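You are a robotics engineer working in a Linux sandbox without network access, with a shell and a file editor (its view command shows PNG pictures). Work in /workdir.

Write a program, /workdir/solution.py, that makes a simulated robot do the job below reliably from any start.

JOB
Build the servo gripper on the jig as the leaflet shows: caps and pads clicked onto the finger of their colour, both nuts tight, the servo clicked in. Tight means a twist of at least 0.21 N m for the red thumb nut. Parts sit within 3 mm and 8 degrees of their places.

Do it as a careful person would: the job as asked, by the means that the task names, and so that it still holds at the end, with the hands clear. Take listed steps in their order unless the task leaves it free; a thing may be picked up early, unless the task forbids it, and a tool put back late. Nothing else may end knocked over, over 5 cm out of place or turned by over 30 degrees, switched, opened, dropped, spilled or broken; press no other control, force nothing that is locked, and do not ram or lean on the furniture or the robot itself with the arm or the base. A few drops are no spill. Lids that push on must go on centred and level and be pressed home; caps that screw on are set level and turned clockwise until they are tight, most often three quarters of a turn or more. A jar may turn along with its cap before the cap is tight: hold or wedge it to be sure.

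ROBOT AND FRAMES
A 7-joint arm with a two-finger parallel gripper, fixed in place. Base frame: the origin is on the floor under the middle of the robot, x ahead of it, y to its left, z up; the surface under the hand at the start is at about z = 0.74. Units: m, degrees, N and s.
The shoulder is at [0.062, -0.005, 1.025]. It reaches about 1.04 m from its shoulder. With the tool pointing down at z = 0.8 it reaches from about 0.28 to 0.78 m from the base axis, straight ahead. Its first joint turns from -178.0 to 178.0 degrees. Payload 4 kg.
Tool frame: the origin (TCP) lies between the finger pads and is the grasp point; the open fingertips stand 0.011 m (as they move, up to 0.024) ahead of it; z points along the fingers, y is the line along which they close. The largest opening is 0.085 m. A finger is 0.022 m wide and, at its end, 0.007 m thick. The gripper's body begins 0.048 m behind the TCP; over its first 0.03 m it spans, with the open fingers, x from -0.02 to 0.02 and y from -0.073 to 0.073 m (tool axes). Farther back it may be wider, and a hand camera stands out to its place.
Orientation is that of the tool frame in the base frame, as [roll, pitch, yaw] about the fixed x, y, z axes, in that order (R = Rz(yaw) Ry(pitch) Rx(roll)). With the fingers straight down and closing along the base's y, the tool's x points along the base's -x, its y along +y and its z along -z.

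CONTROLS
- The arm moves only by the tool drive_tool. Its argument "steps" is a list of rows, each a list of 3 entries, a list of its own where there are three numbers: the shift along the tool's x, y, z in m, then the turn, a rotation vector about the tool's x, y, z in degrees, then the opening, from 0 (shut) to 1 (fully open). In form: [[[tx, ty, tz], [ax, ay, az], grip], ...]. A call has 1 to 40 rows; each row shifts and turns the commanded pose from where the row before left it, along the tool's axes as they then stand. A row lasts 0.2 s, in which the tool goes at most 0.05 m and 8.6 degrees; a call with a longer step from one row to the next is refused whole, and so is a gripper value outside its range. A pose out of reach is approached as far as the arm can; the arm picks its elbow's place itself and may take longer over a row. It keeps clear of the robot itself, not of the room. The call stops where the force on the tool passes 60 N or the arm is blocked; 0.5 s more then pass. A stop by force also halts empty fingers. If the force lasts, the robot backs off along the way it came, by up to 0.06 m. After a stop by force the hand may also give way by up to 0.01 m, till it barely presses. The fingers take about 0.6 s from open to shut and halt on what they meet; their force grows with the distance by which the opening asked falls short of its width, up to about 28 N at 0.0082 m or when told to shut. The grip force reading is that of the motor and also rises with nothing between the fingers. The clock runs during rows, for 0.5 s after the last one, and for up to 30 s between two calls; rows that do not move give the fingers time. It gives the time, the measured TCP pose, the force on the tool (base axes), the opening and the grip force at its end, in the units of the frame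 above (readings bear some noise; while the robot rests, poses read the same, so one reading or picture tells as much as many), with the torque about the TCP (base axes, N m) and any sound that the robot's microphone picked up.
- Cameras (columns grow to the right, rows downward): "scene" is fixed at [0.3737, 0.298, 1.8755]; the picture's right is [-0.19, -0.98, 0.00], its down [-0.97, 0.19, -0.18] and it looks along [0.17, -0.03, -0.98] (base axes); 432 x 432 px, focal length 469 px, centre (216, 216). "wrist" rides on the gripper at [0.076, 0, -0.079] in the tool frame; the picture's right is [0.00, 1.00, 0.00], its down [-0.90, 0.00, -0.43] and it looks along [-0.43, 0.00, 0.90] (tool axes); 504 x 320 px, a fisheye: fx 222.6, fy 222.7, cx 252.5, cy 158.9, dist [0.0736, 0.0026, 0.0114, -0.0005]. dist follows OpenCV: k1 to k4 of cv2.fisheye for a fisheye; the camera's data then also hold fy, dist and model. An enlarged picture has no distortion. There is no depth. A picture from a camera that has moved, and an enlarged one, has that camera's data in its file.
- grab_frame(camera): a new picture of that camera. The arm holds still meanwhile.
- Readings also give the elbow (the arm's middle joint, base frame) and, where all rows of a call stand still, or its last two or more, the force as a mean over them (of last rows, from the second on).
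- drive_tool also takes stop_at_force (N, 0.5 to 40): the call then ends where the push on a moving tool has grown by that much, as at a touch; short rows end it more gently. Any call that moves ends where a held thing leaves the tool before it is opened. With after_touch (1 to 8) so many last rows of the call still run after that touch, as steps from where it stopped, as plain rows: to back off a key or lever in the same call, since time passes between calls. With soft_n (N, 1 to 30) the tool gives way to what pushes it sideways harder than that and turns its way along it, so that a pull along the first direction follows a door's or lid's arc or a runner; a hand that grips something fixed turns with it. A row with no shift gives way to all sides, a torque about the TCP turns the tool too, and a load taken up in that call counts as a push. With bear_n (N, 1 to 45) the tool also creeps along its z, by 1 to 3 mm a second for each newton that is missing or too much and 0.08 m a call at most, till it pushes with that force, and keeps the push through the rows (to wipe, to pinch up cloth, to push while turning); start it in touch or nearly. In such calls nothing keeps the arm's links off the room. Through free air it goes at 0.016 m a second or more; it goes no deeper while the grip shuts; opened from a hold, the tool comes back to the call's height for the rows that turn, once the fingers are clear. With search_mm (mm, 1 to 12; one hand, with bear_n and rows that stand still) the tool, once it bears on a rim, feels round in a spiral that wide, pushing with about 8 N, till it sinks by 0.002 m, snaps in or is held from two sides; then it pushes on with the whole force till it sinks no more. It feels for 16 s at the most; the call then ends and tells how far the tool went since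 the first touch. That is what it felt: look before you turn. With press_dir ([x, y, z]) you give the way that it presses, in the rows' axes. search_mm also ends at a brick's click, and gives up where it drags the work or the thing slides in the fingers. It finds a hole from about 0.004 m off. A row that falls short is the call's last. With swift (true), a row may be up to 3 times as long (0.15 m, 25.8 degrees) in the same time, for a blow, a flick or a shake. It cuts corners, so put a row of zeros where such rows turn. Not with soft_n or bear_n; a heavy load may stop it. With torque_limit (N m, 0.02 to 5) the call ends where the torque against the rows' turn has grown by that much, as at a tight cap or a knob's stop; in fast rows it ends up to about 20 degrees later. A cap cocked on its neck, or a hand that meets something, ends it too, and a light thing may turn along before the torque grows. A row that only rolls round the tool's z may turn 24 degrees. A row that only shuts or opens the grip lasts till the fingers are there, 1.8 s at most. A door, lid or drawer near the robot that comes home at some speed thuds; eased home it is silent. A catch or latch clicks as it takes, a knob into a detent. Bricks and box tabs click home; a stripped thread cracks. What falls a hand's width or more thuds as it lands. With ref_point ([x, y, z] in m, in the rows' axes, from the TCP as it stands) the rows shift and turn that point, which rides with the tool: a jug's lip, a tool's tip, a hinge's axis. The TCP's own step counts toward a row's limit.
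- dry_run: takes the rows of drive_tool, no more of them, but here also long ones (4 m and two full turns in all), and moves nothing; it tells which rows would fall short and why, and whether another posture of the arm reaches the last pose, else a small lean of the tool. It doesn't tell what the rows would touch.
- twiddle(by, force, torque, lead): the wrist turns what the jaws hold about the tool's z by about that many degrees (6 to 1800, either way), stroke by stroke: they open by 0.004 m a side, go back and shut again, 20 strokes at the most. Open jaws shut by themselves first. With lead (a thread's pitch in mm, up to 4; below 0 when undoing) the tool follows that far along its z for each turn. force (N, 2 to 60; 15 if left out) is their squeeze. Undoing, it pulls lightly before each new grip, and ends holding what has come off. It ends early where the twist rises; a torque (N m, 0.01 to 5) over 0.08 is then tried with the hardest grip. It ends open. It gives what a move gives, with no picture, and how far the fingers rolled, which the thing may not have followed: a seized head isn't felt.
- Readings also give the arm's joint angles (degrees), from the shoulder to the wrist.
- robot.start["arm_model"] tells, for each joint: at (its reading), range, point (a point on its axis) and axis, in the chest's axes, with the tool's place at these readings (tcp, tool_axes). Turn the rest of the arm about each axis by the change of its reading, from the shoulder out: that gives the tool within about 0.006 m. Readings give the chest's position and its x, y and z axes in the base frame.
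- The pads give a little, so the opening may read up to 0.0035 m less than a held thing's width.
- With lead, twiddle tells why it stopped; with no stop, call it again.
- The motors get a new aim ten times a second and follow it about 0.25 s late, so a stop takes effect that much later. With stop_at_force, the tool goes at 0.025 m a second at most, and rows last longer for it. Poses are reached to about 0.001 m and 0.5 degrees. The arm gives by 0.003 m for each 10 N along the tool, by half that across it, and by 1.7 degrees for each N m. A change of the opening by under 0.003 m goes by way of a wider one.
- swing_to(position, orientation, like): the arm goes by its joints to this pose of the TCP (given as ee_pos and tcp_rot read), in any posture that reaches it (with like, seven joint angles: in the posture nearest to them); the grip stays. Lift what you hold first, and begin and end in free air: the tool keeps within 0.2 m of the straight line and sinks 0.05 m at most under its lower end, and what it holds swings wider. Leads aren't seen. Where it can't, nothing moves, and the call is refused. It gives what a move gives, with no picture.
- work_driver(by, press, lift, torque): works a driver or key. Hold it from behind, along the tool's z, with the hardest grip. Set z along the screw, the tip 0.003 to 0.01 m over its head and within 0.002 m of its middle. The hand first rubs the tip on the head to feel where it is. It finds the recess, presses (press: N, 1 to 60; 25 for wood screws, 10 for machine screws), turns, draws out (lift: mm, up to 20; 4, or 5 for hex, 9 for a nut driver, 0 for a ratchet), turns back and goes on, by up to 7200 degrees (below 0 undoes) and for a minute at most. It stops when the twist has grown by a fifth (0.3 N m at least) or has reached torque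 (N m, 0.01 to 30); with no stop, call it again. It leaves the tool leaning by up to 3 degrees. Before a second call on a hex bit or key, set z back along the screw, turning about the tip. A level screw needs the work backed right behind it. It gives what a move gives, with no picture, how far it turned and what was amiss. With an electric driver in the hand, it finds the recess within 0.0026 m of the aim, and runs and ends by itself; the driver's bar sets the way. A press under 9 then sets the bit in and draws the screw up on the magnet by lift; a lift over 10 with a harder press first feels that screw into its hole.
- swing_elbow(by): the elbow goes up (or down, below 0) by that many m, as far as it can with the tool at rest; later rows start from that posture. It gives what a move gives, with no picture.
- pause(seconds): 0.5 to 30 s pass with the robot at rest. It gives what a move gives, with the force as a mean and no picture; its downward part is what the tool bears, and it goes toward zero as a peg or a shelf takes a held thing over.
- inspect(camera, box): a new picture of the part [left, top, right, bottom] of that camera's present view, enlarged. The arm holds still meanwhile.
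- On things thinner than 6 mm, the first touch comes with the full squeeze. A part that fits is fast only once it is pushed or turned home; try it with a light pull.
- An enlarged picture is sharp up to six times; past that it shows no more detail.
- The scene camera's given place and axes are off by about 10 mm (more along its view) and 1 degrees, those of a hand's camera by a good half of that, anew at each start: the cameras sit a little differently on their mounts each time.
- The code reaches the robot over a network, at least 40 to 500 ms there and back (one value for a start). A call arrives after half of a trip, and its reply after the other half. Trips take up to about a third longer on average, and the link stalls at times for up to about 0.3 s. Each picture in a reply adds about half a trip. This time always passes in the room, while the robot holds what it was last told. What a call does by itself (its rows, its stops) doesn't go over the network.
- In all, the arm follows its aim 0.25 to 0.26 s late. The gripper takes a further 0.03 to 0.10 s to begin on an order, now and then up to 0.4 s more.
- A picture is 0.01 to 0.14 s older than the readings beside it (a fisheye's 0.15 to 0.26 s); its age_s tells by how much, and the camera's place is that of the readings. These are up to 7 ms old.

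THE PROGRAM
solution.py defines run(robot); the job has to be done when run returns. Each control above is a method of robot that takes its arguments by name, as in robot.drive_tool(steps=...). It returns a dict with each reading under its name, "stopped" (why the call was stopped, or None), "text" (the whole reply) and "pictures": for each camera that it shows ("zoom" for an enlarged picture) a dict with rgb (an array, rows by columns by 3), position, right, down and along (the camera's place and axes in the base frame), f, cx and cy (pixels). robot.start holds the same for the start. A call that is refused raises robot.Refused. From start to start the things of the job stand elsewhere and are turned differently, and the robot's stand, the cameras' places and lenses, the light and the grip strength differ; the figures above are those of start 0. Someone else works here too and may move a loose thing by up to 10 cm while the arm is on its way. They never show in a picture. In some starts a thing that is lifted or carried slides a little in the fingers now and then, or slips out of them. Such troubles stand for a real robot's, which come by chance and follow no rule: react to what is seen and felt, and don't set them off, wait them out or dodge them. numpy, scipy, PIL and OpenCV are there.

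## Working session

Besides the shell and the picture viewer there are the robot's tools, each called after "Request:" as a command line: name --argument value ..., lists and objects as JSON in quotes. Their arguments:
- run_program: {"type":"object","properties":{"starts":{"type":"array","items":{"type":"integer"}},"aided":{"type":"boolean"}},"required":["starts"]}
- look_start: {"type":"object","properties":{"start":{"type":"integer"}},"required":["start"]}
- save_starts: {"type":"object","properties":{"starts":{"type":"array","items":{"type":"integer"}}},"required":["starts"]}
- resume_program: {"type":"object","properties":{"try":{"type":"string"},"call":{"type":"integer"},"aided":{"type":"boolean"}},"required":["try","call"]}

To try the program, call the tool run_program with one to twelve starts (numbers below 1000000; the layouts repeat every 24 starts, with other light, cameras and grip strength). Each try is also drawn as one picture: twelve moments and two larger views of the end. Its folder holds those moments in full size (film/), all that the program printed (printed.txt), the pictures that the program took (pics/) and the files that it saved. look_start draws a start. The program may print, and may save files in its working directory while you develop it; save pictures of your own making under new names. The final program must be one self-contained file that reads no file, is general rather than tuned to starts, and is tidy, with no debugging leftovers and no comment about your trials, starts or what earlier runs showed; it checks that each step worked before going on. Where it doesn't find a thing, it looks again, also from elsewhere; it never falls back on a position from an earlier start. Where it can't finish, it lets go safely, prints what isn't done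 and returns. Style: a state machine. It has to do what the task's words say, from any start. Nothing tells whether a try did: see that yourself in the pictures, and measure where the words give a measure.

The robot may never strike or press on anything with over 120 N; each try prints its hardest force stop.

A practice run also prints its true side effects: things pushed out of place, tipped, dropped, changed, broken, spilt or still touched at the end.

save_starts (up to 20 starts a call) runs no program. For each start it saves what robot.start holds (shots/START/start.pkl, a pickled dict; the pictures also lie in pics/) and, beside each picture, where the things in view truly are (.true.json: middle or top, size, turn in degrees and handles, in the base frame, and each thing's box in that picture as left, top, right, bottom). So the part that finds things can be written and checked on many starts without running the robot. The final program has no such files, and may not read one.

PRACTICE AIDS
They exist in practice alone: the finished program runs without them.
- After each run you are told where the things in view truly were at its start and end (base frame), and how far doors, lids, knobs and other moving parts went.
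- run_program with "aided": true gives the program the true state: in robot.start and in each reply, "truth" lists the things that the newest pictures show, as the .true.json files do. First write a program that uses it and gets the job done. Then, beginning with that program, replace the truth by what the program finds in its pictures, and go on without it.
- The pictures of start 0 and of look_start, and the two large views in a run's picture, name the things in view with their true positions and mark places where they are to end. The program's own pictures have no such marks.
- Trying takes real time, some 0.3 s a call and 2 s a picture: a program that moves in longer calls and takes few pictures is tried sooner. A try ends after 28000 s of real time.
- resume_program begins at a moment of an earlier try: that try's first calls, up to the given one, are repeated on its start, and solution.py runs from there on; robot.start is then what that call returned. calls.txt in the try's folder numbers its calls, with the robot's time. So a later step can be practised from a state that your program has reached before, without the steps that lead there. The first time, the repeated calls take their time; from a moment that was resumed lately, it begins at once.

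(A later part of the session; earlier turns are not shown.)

Request:
run_program --starts '[33,35,24,25]'

```text
start 33: the program ran to its end; ended at 1253 s after 573 calls; force stops 0; side effects: none; picture: runs/020_start33/film.png
truly, at the start (base frame, m): black palm plate middle [0.293, 0.355, 0.759], turned -44.0 degrees; orange finger middle [0.573, 0.115, 0.754], turned 136.0 degrees; orange gear arm middle [0.727, 0.219, 0.745], turned -35.0 degrees; white link middle [0.897, 0.203, 0.745], turned 45.0 degrees; green finger middle [0.377, 0.688, 0.754], turned 53.0 degrees; green gear arm middle [0.421, 0.488, 0.745], turned -31.0 degrees; white link middle [0.356, 0.582, 0.745], turned -39.0 degrees; brass pinion middle [0.673, 0.391, 0.749], turned 165.0 degrees; blue cover plate middle [0.249, 0.491, 0.747], turned -61.0 degrees; metal spacer middle [0.627, 0.227, 0.746], turned 73.0 degrees; metal spacer middle [0.806, 0.172, 0.746], turned -15.0 degrees; orange retaining cap middle [0.444, 0.068, 0.747], turned 7.0 degrees; orange retaining cap middle [0.719, 0.129, 0.747], turned 45.0 degrees; orange fingertip pad middle [0.639, 0.012, 0.75], turned -139.0 degrees; green retaining cap middle [0.706, 0.022, 0.747], turned -145.0 degrees; green retaining cap middle [0.817, 0.116, 0.747], turned -1.0 degrees
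truly, at the end (base frame, m): black palm plate middle [0.47, 0.286, 0.767], turned -45.0 degrees; orange finger middle [0.574, 0.302, 0.762], turned -45.0 degrees; orange gear arm middle [0.502, 0.257, 0.764], turned -45.0 degrees; white link middle [0.547, 0.293, 0.764], turned -20.0 degrees; green finger middle [0.377, 0.688, 0.754], turned 53.0 degrees; green gear arm middle [0.421, 0.488, 0.745], turned -31.0 degrees; white link middle [0.594, 0.242, 0.745], turned -141.0 degrees; brass pinion middle [0.673, 0.391, 0.749], turned 165.0 degrees; blue cover plate middle [0.249, 0.491, 0.747], turned -61.0 degrees; metal spacer middle [0.563, 0.309, 0.754], turned 155.0 degrees; metal spacer middle [0.413, 0.23, 0.764], turned -111.0 degrees; orange retaining cap middle [0.444, 0.068, 0.747], turned 7.0 degrees; orange retaining cap middle [0.719, 0.129, 0.747], turned 45.0 degrees; orange fingertip pad middle [0.639, 0.012, 0.75], turned -139.0 degrees; green retaining cap middle [0.706, 0.022, 0.747], turned -145.0 degrees; green retaining cap middle [0.817, 0.116, 0.747], turned -1.0 degrees
    find_jig calibrate survey
    14 palm @37: insert
    15 orange finger @58: insert
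    16 orange gear arm @80: insert
    FORCED DROP at 119 55 tilt 0
    FORCED DROP at 119 64 tilt 0
   #215 488s d3 F[1.1 1.1 7.8] Tz 0.05 g17.9 rel[0.9 1.3 0.7 1.5 -0.8 -0.0] q7 -40 the tool went since the first touch: [-0.0002, -0.0019, 0.0]
    17 link @100: lost <1.25 0d z-1> park lost <0.61 0d z10> rescue park <1.44 0d z-0> insert insert
    FORCED DROP at 44 82 tilt 0
   #295 656s d1 F[-2.3 -0.4 2.2] Tz -0.01 g12.8 rel[0.5 -1.6 -1.2 0.1 -0.1 -0.1] q7 22 stopped in row 1: the held thing left the tool; the commanded pose is now the measured one
   #380 854s d1 F[-1.3 0.9 1.7] Tz -0.02 g7.6 rel[-0.4 0.6 -1.5 -0.3 -0.1 -0.0] q7 -117 stopped in row 1: the held thing left the tool; the commanded pose is now the measured one
   #401 907s d1 F[-0.3 0.1 2.1] Tz -0.02 g2.7 rel[-1.0 1.2 -0.9 -0.1 0.2 0.2] q7 -126 stopped in row 1: the held thing left the tool; the commanded pose is now the measured one
    18 spacer @220: lost <0.61 0d z8> rescue <0.59 0d z8> rescue <0.59 0d z8> rescue park <-0.05 90d z16> search <0.12 0d z9> <0.17 0d z10> <0.54 0d z8> rescue <0.51 0d z7> rescue recover(the fallen spacer can't be gripped) <0.52 0d z8> rescue <0.51 0d z8> rescue <0.55 0d z8> rescue give_up(the spacer can't be taken and fitted)
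   #423 948s d8 F[-0.1 0.1 -0.4] Tz -0.02 g0.1 at[801 171 797] q7 3 stopped in row 1: the held thing left the tool; the commanded pose is now the measured one
    FORCED DROP at 41 83 tilt 0
    FORCED DROP at 47 35 tilt 0
    19 spacer @412: park lost <1.18 1d z0> park lost <0.53 65d z20> rescue park unwind <1.00 0d z0> lost <0.51 0d z8> rescue park <1.01 0d z0> insert
The gripper is built.
    20 end @572: finish
END done 20 calls 573 pics 101 real 1630

start 35: the program ran to its end; ended at 1525 s after 600 calls; force stops 0; side effects: none; picture: runs/020_start35/film.png
truly, at the start (base frame, m): black palm plate middle [0.291, 0.491, 0.759], turned -54.0 degrees; orange finger middle [0.497, 0.202, 0.754], turned -41.0 degrees; orange gear arm middle [0.628, 0.31, 0.745], turned -54.0 degrees; white link middle [0.774, 0.192, 0.745], turned 86.0 degrees; green finger middle [0.116, 0.607, 0.754], turned -83.0 degrees; green gear arm middle [0.403, 0.639, 0.745], turned 111.0 degrees; white link middle [0.211, 0.717, 0.745], turned 168.0 degrees; brass pinion middle [0.849, 0.26, 0.749], turned -16.0 degrees; blue cover plate middle [0.208, 0.535, 0.747], turned -44.0 degrees; metal spacer middle [0.676, 0.168, 0.746], turned 48.0 degrees; metal spacer middle [0.604, 0.394, 0.746], turned -84.0 degrees; orange retaining cap middle [0.623, 0.205, 0.747], turned -26.0 degrees; orange retaining cap middle [0.643, 0.138, 0.747], turned 170.0 degrees; orange fingertip pad middle [0.514, 0.128, 0.75], turned 63.0 degrees; green retaining cap middle [0.688, 0.211, 0.747], turned -29.0 degrees; green retaining cap middle [0.454, 0.248, 0.747], turned 31.0 degrees
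truly, at the end (base frame, m): black palm plate middle [0.435, 0.393, 0.767], turned -45.0 degrees; orange finger middle [0.538, 0.408, 0.762], turned -45.0 degrees; orange gear arm middle [0.467, 0.364, 0.764], turned -45.0 degrees; white link middle [0.531, 0.328, 0.745], turned 45.0 degrees; green finger middle [0.116, 0.607, 0.754], turned -83.0 degrees; green gear arm middle [0.403, 0.639, 0.745], turned 111.0 degrees; white link middle [0.512, 0.399, 0.764], turned -20.0 degrees; brass pinion middle [0.849, 0.26, 0.749], turned -16.0 degrees; blue cover plate middle [0.208, 0.535, 0.747], turned -44.0 degrees; metal spacer middle [0.524, 0.435, 0.754], turned 109.0 degrees; metal spacer middle [0.515, 0.42, 0.754], turned -18.0 degrees; orange retaining cap middle [0.623, 0.205, 0.747], turned -26.0 degrees; orange retaining cap middle [0.643, 0.138, 0.747], turned 170.0 degrees; orange fingertip pad middle [0.514, 0.128, 0.75], turned 63.0 degrees; green retaining cap middle [0.688, 0.211, 0.747], turned -29.0 degrees; green retaining cap middle [0.454, 0.248, 0.747], turned 31.0 degrees
    find_jig calibrate survey
    14 palm @37: insert
    15 orange finger @57: insert
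    16 orange gear arm @80: insert
    FORCED DROP at 118 22 tilt 0
    FORCED DROP at 118 84 tilt 0
    17 link @100: park lost <1.45 0d z0> park lost <1.21 1d z11> rescue park <1.53 0d z-0> insert
    FORCED DROP at 46 85 tilt 40
    FORCED DROP at 49 82 tilt 0
    18 spacer @255: lost <1.24 0d z0> lost <0.79 0d z8> rescue <0.86 0d z8> rescue <0.87 0d z9> rescue <0.86 0d z8> rescue <0.86 0d z8> rescue <0.86 0d z8> rescue <0.85 0d z8> rescue <0.83 0d z8> rescue give_up(the spacer can't be taken and fitted)
   #488 1209s d1 F[-0.3 -0.9 1.3] Tz 0.01 g5.9 rel[-0.0 0.9 -1.2 -0.1 -0.2 0.1] q7 30 stopped in row 1: the held thing left the tool; the commanded pose is now the measured one
   #507 1261s d1 F[0.0 -0.2 0.9] Tz 0.01 g6.0 rel[0.6 -1.5 -1.1 0.1 0.0 0.3] q7 -126 stopped in row 1: the held thing left the tool; the commanded pose is now the measured one
    19 spacer @447: search <0.86 0d z9> rescue <0.87 0d z8> rescue <0.89 0d z8> rescue <0.85 0d z8> rescue <0.86 0d z8> rescue <0.85 0d z8> rescue <0.86 0d z8> rescue <0.86 0d z8> rescue give_up(the spacer can't be taken and fitted)
The gripper is built.
    20 end @599: finish
END done 20 calls 600 pics 98 real 1757

start 24: the program ran to its end; ended at 935 s after 455 calls; force stops 1, the hardest at 60 N; side effects: none; picture: runs/020_start24/film.png
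truly, at the start (base frame, m): black palm plate middle [0.524, 0.331, 0.759], turned -77.0 degrees; orange finger middle [0.503, -0.003, 0.754], turned -93.0 degrees; orange gear arm middle [0.719, 0.017, 0.745], turned 7.0 degrees; white link middle [0.65, -0.093, 0.745], turned -99.0 degrees; green finger middle [0.612, 0.562, 0.754], turned -94.0 degrees; green gear arm middle [0.73, 0.421, 0.745], turned -143.0 degrees; white link middle [0.79, 0.548, 0.745], turned 115.0 degrees; brass pinion middle [0.535, -0.206, 0.749], turned -95.0 degrees; blue cover plate middle [0.565, 0.437, 0.747], turned -85.0 degrees; metal spacer middle [0.732, -0.114, 0.746], turned -107.0 degrees; metal spacer middle [0.61, -0.032, 0.746], turned -174.0 degrees; orange retaining cap middle [0.628, 0.017, 0.747], turned 168.0 degrees; orange retaining cap middle [0.451, -0.105, 0.747], turned 32.0 degrees; orange fingertip pad middle [0.464, 0.25, 0.75], turned -45.0 degrees; green retaining cap middle [0.427, -0.149, 0.747], turned 113.0 degrees; green retaining cap middle [0.829, -0.116, 0.747], turned 62.0 degrees
truly, at the end (base frame, m): black palm plate middle [0.585, 0.17, 0.767], turned -90.0 degrees; orange finger middle [0.67, 0.107, 0.762], turned -91.0 degrees; orange gear arm middle [0.587, 0.127, 0.764], turned -89.0 degrees; white link middle [0.613, 0.055, 0.745], turned 0.0 degrees; green finger middle [0.612, 0.562, 0.754], turned -94.0 degrees; green gear arm middle [0.73, 0.421, 0.745], turned -143.0 degrees; white link middle [0.79, 0.548, 0.745], turned 115.0 degrees; brass pinion middle [0.535, -0.206, 0.749], turned -95.0 degrees; blue cover plate middle [0.565, 0.437, 0.747], turned -85.0 degrees; metal spacer middle [0.505, 0.17, 0.764], turned 58.0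 degrees; metal spacer middle [0.665, 0.17, 0.764], turned -68.0 degrees; orange retaining cap middle [0.628, 0.017, 0.747], turned 168.0 degrees; orange retaining cap middle [0.451, -0.105, 0.747], turned 32.0 degrees; orange fingertip pad middle [0.464, 0.25, 0.75], turned -45.0 degrees; green retaining cap middle [0.427, -0.149, 0.747], turned 113.0 degrees; green retaining cap middle [0.829, -0.116, 0.747], turned 62.0 degrees
    find_jig calibrate survey
    14 palm @37: insert
    15 orange finger @59: insert insert
    16 orange gear arm @86: insert
    FORCED DROP at 118 25 tilt 0
   #147 293s d1 F[-0.7 -0.8 0.8] Tz 0.01 g6.1 rel[0.3 2.5 -1.4 -0.2 -0.0 0.0] q7 11 stopped in row 1: the held thing left the tool; the commanded pose is now the measured one
   #164 324s d1 F[0.3 -0.7 2.3] Tz -0.01 g7.2 rel[0.8 3.0 -1.3 -0.1 0.4 -0.1] q7 10 stopped in row 1: the force on the tool passed its limit at 60 N (the readings are from after the stop); the c
   #177 352s d4 F[0.6 -1.1 0.3] Tz -0.02 g14.4 rel[2.1 -1.4 -14.0 -0.2 0.3 0.2] q7 12 stopped in row 4: the held thing left the tool; the commanded pose is now the measured one
    17 link @109: lost <1.19 0d z-1> lost <1.17 0d z-0> give_up(the link can't be taken and fitted)
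    FORCED DROP at 45 84 tilt 40
    FORCED DROP at 49 39 tilt 0
    18 spacer @228: lost <0.64 0d z8> rescue park <0.96 0d z-0> lost <0.63 0d z7> rescue park <0.94 0d z-0> insert
    FORCED DROP at 47 83 tilt 40
    FORCED DROP at 50 36 tilt 0
    19 spacer @340: lost <0.61 0d z7> rescue park <0.96 1d z-0> lost <0.65 0d z8> rescue park <0.95 0d z-0> insert
The gripper is built.
    20 end @454: finish
END done 20 calls 455 pics 77 real 1115

start 25: the program ran to its end; ended at 1609 s after 669 calls; force stops 0; side effects: none; picture: runs/020_start25/film.png
truly, at the start (base frame, m): black palm plate middle [0.225, 0.515, 0.759], turned -47.0 degrees; orange finger middle [0.444, 0.188, 0.754], turned -45.0 degrees; orange gear arm middle [0.52, 0.311, 0.745], turned -63.0 degrees; white link middle [0.647, 0.372, 0.745], turned 101.0 degrees; green finger middle [0.067, 0.655, 0.754], turned -43.0 degrees; green gear arm middle [0.348, 0.681, 0.745], turned -153.0 degrees; white link middle [0.304, 0.805, 0.745], turned 146.0 degrees; brass pinion middle [0.599, 0.153, 0.749], turned 61.0 degrees; blue cover plate middle [0.14, 0.591, 0.747], turned -56.0 degrees; metal spacer middle [0.417, 0.277, 0.746], turned -51.0 degrees; orange fingertip pad middle [0.234, 0.317, 0.75], turned -111.0 degrees; green retaining cap middle [0.542, 0.178, 0.747], turned 143.0 degrees; green fingertip pad middle [0.515, 0.142, 0.75], turned -19.0 degrees; red thumb nut middle [0.617, 0.233, 0.748], turned 111.0 degrees; red thumb nut middle [0.521, 0.538, 0.748], turned 146.0 degrees; gripper servo middle [0.678, 0.19, 0.759], turned 57.0 degrees
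truly, at the end (base frame, m): black palm plate middle [0.364, 0.393, 0.767], turned -45.0 degrees; orange finger middle [0.468, 0.408, 0.762], turned -45.0 degrees; orange gear arm middle [0.396, 0.364, 0.764], turned -45.0 degrees; white link middle [0.501, 0.368, 0.745], turned 45.0 degrees; green finger middle [0.067, 0.655, 0.754], turned -43.0 degrees; green gear arm middle [0.348, 0.681, 0.745], turned -153.0 degrees; white link middle [0.441, 0.399, 0.764], turned -20.0 degrees; brass pinion middle [0.599, 0.153, 0.749], turned 61.0 degrees; blue cover plate middle [0.14, 0.591, 0.747], turned -56.0 degrees; metal spacer middle [0.472, 0.288, 0.758], turned 5.0 degrees; metal spacer middle [0.471, 0.287, 0.746], turned 165.0 degrees; orange retaining cap middle [0.745, 0.243, 0.747], turned 88.0 degrees; orange retaining cap middle [0.654, 0.115, 0.747], turned -90.0 degrees; orange fingertip pad middle [0.234, 0.317, 0.75], turned -111.0 degrees; green retaining cap middle [0.396, 0.232, 0.747], turned -109.0 degrees; green retaining cap middle [0.542, 0.178, 0.747], turned 143.0 degrees
    find_jig calibrate survey
    14 palm @37: insert
    15 orange finger @58: insert insert
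    16 orange gear arm @88: insert
    FORCED DROP at 115 79 tilt 0
   #145 313s d1 F[-0.5 -0.5 1.4] Tz 0.02 g7.6 rel[0.4 1.0 -1.2 0.2 0.0 0.3] q7 15 stopped in row 1: the held thing left the tool; the commanded pose is now the measured one
   #177 377s d1 F[1.2 -1.2 1.7] Tz -0.03 g12.4 rel[0.6 2.8 -1.8 -0.5 0.1 0.2] q7 14 stopped in row 1: the held thing left the tool; the commanded pose is now the measured one
   #191 407s d1 F[1.2 -1.6 5.3] Tz 0.01 g13.7 rel[0.7 2.5 -1.5 0.3 0.1 0.4] q7 14 stopped in row 1: the held thing left the tool; the commanded pose is now the measured one
    FORCED DROP at 120 82 tilt 0
    17 link @108: lost <1.30 0d z-0> park park unwind lost <0.50 0d z10> rescue park <1.43 0d z-0> insert insert
    FORCED DROP at 48 81 tilt 0
   #369 836s d1 F[0.4 -0.8 0.8] Tz -0.01 g6.2 rel[0.7 0.4 -1.1 -0.0 0.1 0.2] q7 13 stopped in row 1: the held thing left the tool; the commanded pose is now the measured one
   #455 1061s d1 F[-0.2 -0.4 3.0] Tz -0.04 g12.1 rel[0.7 -0.5 -1.1 -0.1 0.2 -0.1] q7 16 stopped in row 1: the held thing left the tool; the commanded pose is now the measured one
    18 spacer @293: lost <0.70 0d z8> rescue <0.78 0d z8> rescue <0.65 0d z8> rescue <0.66 0d z8> rescue <0.66 0d z8> rescue <0.64 0d z8> rescue <0.65 0d z8> rescue park <-0.03 90d z16> search <0.07 0d z9> <0.02 1d z11> <0.11 90d z18> <0.67 0d z8> rescue give_up(the spacer can't be taken and fitted)
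    FORCED DROP at 46 82 tilt 0
    19 spacer @509: lost <0.52 0d z8> rescue park <0.79 0d z11> rescue park <0.88 1d z11> rescue park <0.88 1d z11> rescue park <0.86 1d z11> rescue park <0.84 1d z12> rescue park <0.82 1d z12> rescue park <0.79 1d z11> rescue give_up(the spacer can't be taken and fitted)
The gripper is built.
    20 end @668: finish
END done 20 calls 669 pics 112 real 1958
```

```bash
cd /workdir && wc -l src/*.py && cat dev/opt.py && cat build.sh && cat src/a_base.py src/c_arm.py
```

```text
   169 src/a_base.py
   265 src/b_parts.py
   191 src/c_arm.py
   147 src/d_cam.py
   112 src/e_jig.py
   286 src/f_see.py
   109 src/g_bench.py
   204 src/g_fallen.py
   327 src/h_plan.py
   444 src/i_build.py
  2254 total
STATES='find_jig calibrate survey search look_round examine rescue unwind choose approach pick park carry_over align insert click screw tighten release check finish lost recover give_up'.split()
OPT.update(chars=110,only=[0,2,4,7,14,15],hook='/workdir/dev/pocket.py')
#!/bin/bash
# usage: build.sh [extra files appended after the sources]
cd /workdir; cat src/[a-z]_*.py "$@" > solution.py; python3 -c "import ast;ast.parse(open('solution.py').read())"
"""Builds the servo gripper on its jig.

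The hand camera finds the jig and is calibrated on the jig's printed outlines. Each part is then
found by its colour and shape, gripped, measured in the fingers, lowered onto its pins under force
control and checked in place. A state machine (class Builder) leads through these steps.

Lengths are in mm and angles in degrees; poses are 4 x 4 matrices. The jig's frame lies on the jig's
top, under the middle of the palm, with x toward the orange finger and y toward the fingertips.
"""
from dataclasses import dataclass, field
from functools import cached_property, lru_cache
from itertools import chain

import cv2
import numpy as np
from scipy import ndimage
from scipy.optimize import least_squares
from scipy.spatial import ConvexHull, cKDTree
from scipy.spatial.transform import Rotation

TABLE_Z = 740.0


# ---------------------------------------------------------------- geometry

def frame(position=(0, 0, 0), rotation=np.eye(3)):
    pose = np.eye(4)
    pose[:3, :3], pose[:3, 3] = rotation, position
    return pose


def turn(*vector):
    return Rotation.from_rotvec(np.array(vector, float), degrees=True).as_matrix()


def turn_of(rotation):
    return Rotation.from_matrix(rotation[:3, :3]).as_rotvec(degrees=True)


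def flat(x, y, z, yaw=0.0):
    return frame((x, y, z), turn(0, 0, yaw))


def nudge(step):
    """The pose of a shift and a rotation vector, given as six numbers."""
    return frame(step[:3], turn(*step[3:6]))


def nudges(steps):
    poses = np.tile(np.eye(4), (len(steps), 1, 1))
    poses[:, :3, 3], poses[:, :3, :3] = steps[:, :3], Rotation.from_rotvec(steps[:, 3:], degrees=True).as_matrix()
    return poses


def raised(pose, height):
    return flat(0, 0, height) @ pose


def inverse(pose):
    return frame(-pose[:3, :3].T @ pose[:3, 3], pose[:3, :3].T)


def carry(pose, points):
    return np.asarray(points, float) @ pose[:3, :3].T + pose[:3, 3]


def carry_all(poses, points):
    """The x, y and z of the points, one row for each pose."""
    moved = (poses[:, :3, :3].reshape(-1, 3) @ points.T).reshape(len(poses), 3, -1) + poses[:, :3, 3:]
    return moved[:, 0], moved[:, 1], moved[:, 2]


def wrap(angle, period=360.0):
    return (angle + period / 2) % period - period / 2


def heading(vector):
    return np.degrees(np.arctan2(vector[1], vector[0]))


def direction(angle):
    return np.stack([np.cos(np.radians(angle)), np.sin(np.radians(angle))], -1)


def yaw_of(pose):
    return heading(pose[:2, 0])


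def angle_between(a, b):
    return np.degrees(np.arccos(np.clip(a @ b, -1, 1)))


def tilt_of(pose):
    return np.degrees(np.arccos(np.clip(abs(pose[2, 2]), 0, 1)))


def apart(a, b):
    """The distance between two poses, seen from above."""
    return np.linalg.norm(a[:2, 3] - b[:2, 3])


def at_height(points, z):
    return np.c_[points, np.full(len(points), float(z))]


def pointing_down(yaw, lean=0.0, bank=0.0):
    """Tool axes with the camera toward yaw; a lean tips the fingers that way too, a bank raises the tool's y."""
    return turn(0, 0, yaw) @ np.diag([1.0, -1.0, -1.0]) @ turn(-bank, 0, 0) @ turn(0, lean, 0)


def tool_yaw(pose):
    return heading(pose[:2, 1]) + 90


def arc(centre, radius, start, end, step=10):
    count = int(np.ceil(abs(end - start) / step)) + 1
    return np.asarray(centre, float) + radius * direction(np.linspace(start, end, count))


def circle(centre, radius):
    return arc(centre, radius, 0, 360)[:-1]


def box(centre, half_x, half_y, radius=0.0):
    corners = [(1, 1), (-1, 1), (-1, -1), (1, -1)]
    if radius == 0:
        return np.array(corners) * (half_x, half_y) + np.asarray(centre, float)
    inner = np.array(corners) * (half_x - radius, half_y - radius) + centre
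    return np.vstack([arc(c, radius, 90 * i, 90 * i + 90) for i, c in enumerate(inner)])


def band(spine, radius):
    """The outline, counter-clockwise, of all that lies within radius of a polyline."""
    outline = []
    for line in (np.array(spine, float), np.array(spine, float)[::-1]):
        sides = [heading(b - a) - 90 for a, b in zip(line, line[1:])]
        for joint, before, after in zip(line[1:], sides, sides[1:]):
            bend = wrap(after - before)
            if bend > 0:
                outline.append(arc(joint, radius, before, before + bend))
            else:
                outline.append([joint + radius / np.cos(np.radians(bend / 2)) * direction(before + bend / 2)])
        outline.append(arc(line[-1], radius, sides[-1], sides[-1] + 180))
    return np.vstack(outline)


def mirrored(outline):
    return (np.asarray(outline, float) * (-1, 1))[::-1]


def lattice(*ranges):
    return np.stack(np.meshgrid(*ranges, indexing="ij"), -1).reshape(-1, len(ranges)).astype(float)


def rim(outline, spacing, shift=0.0):
    """Evenly spaced points round an outline."""
    loop = np.vstack([outline, outline[:1]])
    length = np.r_[0, np.cumsum(np.linalg.norm(np.diff(loop, axis=0), axis=1))]
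    places = np.linspace(0, length[-1], max(8, int(length[-1] / spacing)), endpoint=False) + spacing / 2 + shift
    return np.stack([np.interp(places % length[-1], length, loop[:, k]) for k in (0, 1)], 1)


def along(outline, z, spacing, corners=False):
    """Points round a counter-clockwise outline and their outward normals, with or without those at corners."""
    chord = rim(outline, spacing, 0.5) - rim(outline, spacing, -0.5)
    span = np.linalg.norm(chord, axis=1)
    normals = np.c_[chord[:, 1], -chord[:, 0]] / span[:, None]
    kept = corners | (span > 0.985)
    return at_height(rim(outline, spacing), z)[kept], at_height(normals, 0)[kept]

# ---------------------------------------------------------------- the arm

FULL_OPENING = 85.0


class Trouble(Exception):
    """A step can't go on as planned."""


class Dropped(Trouble):
    """The held part has left the fingers."""


def tip_depth(gap):
    """How far the fingertips stand ahead of the TCP at this opening."""
    return 24.3 - 57 * (1 - np.sqrt(1 - ((gap / 2 - 6) / 57) ** 2))


class Kinematics:
    """The arm's joints, to tell beforehand which poses are in easy reach."""

    def __init__(self, start):
        model = start["arm_model"]
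        chest = frame(1000 * np.array(start["chest position"]), np.array(start["chest axes"]).T)
        self.zero = np.array(model["at"])
        self.limits = np.array(model["range"])
        self.points = carry(chest, 1000 * np.array(model["point"]))
        self.axes = np.array(model["axis"]) @ chest[:3, :3].T
        self.axes /= np.linalg.norm(self.axes, axis=1)[:, None]
        self.tool = chest @ frame(1000 * np.array(model["tcp"]), np.array(model["tool_axes"]).T)
        self.shoulder = np.r_[self.points[0, :2], self.points[1, 2]]
        self.hand_length = np.linalg.norm(self.tool[:3, 3] - self.points[5])
        upper, fore = np.linalg.norm(np.diff(self.points[[1, 3, 5]], axis=0), axis=1)
        self.span = [np.sqrt(upper ** 2 + fore ** 2 + 2 * upper * fore * np.cos(np.radians(bend)))
                     for bend in (self.limits[3, 1] - 8, self.limits[3, 0] + 20)]

    def azimuth(self, position):
        return heading(position[:2] - self.shoulder[:2])

    def radius(self, position):
        return np.linalg.norm(position[:2] - self.shoulder[:2])

    def twist(self, pose):
        """How far the camera's side of the hand is turned from facing outward."""
        return wrap(tool_yaw(pose) - self.azimuth(pose[:3, 3]))

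    def in_span(self, pose):
        wrist = pose[:3, 3] - self.hand_length * pose[:3, 2]
        return self.span[0] < np.linalg.norm(wrist - self.shoulder) < self.span[1]

    def forward(self, angles):
        pose, points, axes = np.eye(4), [], []
        turns = Rotation.from_rotvec(self.axes * (angles - self.zero)[:, None], degrees=True).as_matrix()
        for point, axis, rotation in zip(self.points, self.axes, turns):
            points.append(carry(pose, point))
            axes.append(pose[:3, :3] @ axis)
            pose = pose @ frame(point - rotation @ point, rotation)
        return pose @ self.tool, np.array(points), np.array(axes)

    def posture(self, pose):
        """Joint angles with the elbow up that reach the pose, or None."""
        if not self.in_span(pose):
            return None
        low, high = self.limits[:, 0] + 5, self.limits[:, 1] - 5
        angles = np.clip([self.azimuth(pose[:3, 3]), 45, 0, 70, 0, 60, self.twist(pose)], low, high)
        for _ in range(40):
            reached, points, axes = self.forward(angles)
            error = np.r_[pose[:3, 3] - reached[:3, 3], 300 * np.radians(turn_of(pose @ inverse(reached)))]
            if np.linalg.norm(error) < 1:
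                return angles
            jacobian = np.r_[np.cross(axes, reached[:3, 3] - points).T, 300 * axes.T]
            step = np.degrees(jacobian.T @ np.linalg.solve(jacobian @ jacobian.T + 100 * np.eye(6), error))
            angles = np.clip(angles + step * min(1, 20 / np.abs(step).max()), low, high)
        return None


class Arm:
    """Moves the tool to poses of the base frame. aim is the pose last commanded, pose the measured one."""

    def __init__(self, robot):
        self.robot = robot
        self.model = Kinematics(robot.start)
        self.opening, self.loaded, self.heard = FULL_OPENING, False, ""
        self.note(robot.start)
        self.aim = self.pose

    def note(self, reply):
        rotation = Rotation.from_euler("xyz", reply["tcp_rot"], degrees=True).as_matrix()
        self.pose = frame(1000 * np.array(reply["ee_pos"]), rotation)
        self.force, self.torque = np.array(reply["ft_force"]), np.array(reply["torque"])
        self.gap = 1000 * reply["finger_gap"]
        self.joints = np.array(reply["joint angles"])
        self.heard += "".join(line for line in reply["text"].splitlines() if line.startswith("heard"))
        if self.loaded and (self.gap < 3 or "left the tool" in reply["text"]):
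            self.loaded, self.aim = False, self.pose
            raise Dropped("the part left the fingers")
        return reply

    @property
    def twist(self):
        return self.joints[6] + wrap(self.model.twist(self.aim) - self.joints[6])

    @property
    def wound_up(self):
        return abs(self.joints[2]) > 45 or abs(self.joints[4]) > 80 or self.joints[5] < 0

    def call(self, control, **arguments):
        """Runs a control that moves the tool by itself."""
        reply = self.note(getattr(self.robot, control)(**arguments))
        self.aim = self.pose
        return reply

    def rest(self, seconds=0.5):
        self.note(self.robot.pause(seconds=seconds))

    def swing(self, pose):
        """Goes through free air to the pose, in a posture with the elbow up."""
        posture = self.model.posture(pose)
        if posture is None:
            return False
        angles = Rotation.from_matrix(pose[:3, :3]).as_euler("xyz", degrees=True)
        try:
            reply = self.call("swing_to", position=(pose[:3, 3] / 1000).tolist(), orientation=angles.tolist(),
                              like=posture.tolist())
        except self.robot.Refused:
            return False
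        if reply["stopped"] or np.linalg.norm(self.pose[:3, 3] - pose[:3, 3]) > 3:
            return False
        self.aim = pose
        return True

    def line(self, start, goal, step=40.0, angle=8.0, ease=0):
        """Poses from start to goal; the hand turns the way that keeps its last joint in range."""
        twist = self.twist + wrap(self.model.twist(start) - self.twist)
        end = twist + wrap(self.model.twist(goal) - twist)
        if abs(end) > 195 and abs(end - twist) > 20:
            end = wrap(end)
        spin = end - twist + wrap(self.model.azimuth(goal[:3, 3]) - self.model.azimuth(start[:3, 3]))
        bend = turn_of(start[:3, :3].T @ turn(0, 0, -spin) @ goal[:3, :3])
        shift = goal[:3, 3] - start[:3, 3]
        rows = max(np.linalg.norm(shift) / step, np.hypot(spin, 1.2 * np.linalg.norm(bend)) / angle, 1e-3)
        slowing = 0.5 ** np.arange(1, ease + 1)
        speeds = np.r_[np.ones(int(np.ceil(max(0, rows - slowing.sum())))), slowing]
        return [frame(start[:3, 3] + s * shift, turn(0, 0, s * spin) @ start[:3, :3] @ turn(*s * bend))
                for s in np.cumsum(speeds) / speeds.sum()]

    def follow(self, poses, **options):
        """Runs through the poses, one a row. Returns why the arm stopped, or None."""
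        for first in range(0, len(poses), 40):
            part = [self.aim] + poses[first:first + 40]
            steps = [inverse(a) @ b for a, b in zip(part, part[1:])]
            rows = [[(s[:3, 3] / 1000).tolist(), turn_of(s).tolist(), self.opening / FULL_OPENING] for s in steps]
            reply = self.note(self.robot.drive_tool(steps=rows, **options))
            stopped = reply["stopped"] or ("out of reach" if "out of reach" in reply["text"] else None)
            self.aim = self.pose if stopped or "bear_n" in options else part[-1]
            if stopped:
                return stopped
        return None

    def move(self, goal, step=40.0, ease=2, **options):
        return self.follow(self.line(self.aim, goal, step, ease=ease), **options)

    def feel(self, goal, force, step=3.0):
        """Goes slowly toward the goal and stops at a touch."""
        return self.move(goal, step, 0, stop_at_force=force)

    def trim(self, goal, tolerance):
        """In free air near the goal: takes out what the measured pose still lacks."""
        for gain in (0.7, 0.5, 0.5, 0.4):
            lack = inverse(self.pose) @ goal
            shift, angles = lack[:3, 3], turn_of(lack)
            if max(np.linalg.norm(shift * (1, 1, 0.5)), 1.5 * np.linalg.norm(angles)) < tolerance:
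                return
            self.aim = goal @ inverse(nudge(gain * np.r_[shift, angles]))
            self.move(goal, 1.5, 0)

    def roll(self, angle, sink=0.0, rate=23.0, **options):
        """Turns the tool about its own axis, clockwise seen from behind, while it sinks along it."""
        shares = np.linspace(0, 1, 1 + int(np.ceil(abs(angle) / rate)))[1:]
        return self.follow([self.aim @ flat(0, 0, share * sink, share * angle) for share in shares], **options)

    def grip(self, opening):
        self.opening, self.loaded = float(np.clip(opening, 0, FULL_OPENING)), False
        return self.follow([self.aim])

    def pinch(self):
        """Shuts the fingers little by little, till they lightly squeeze what they meet."""
        while 4 < self.gap < self.opening + 2:
            if self.grip(self.gap - 3.5):
                return
```

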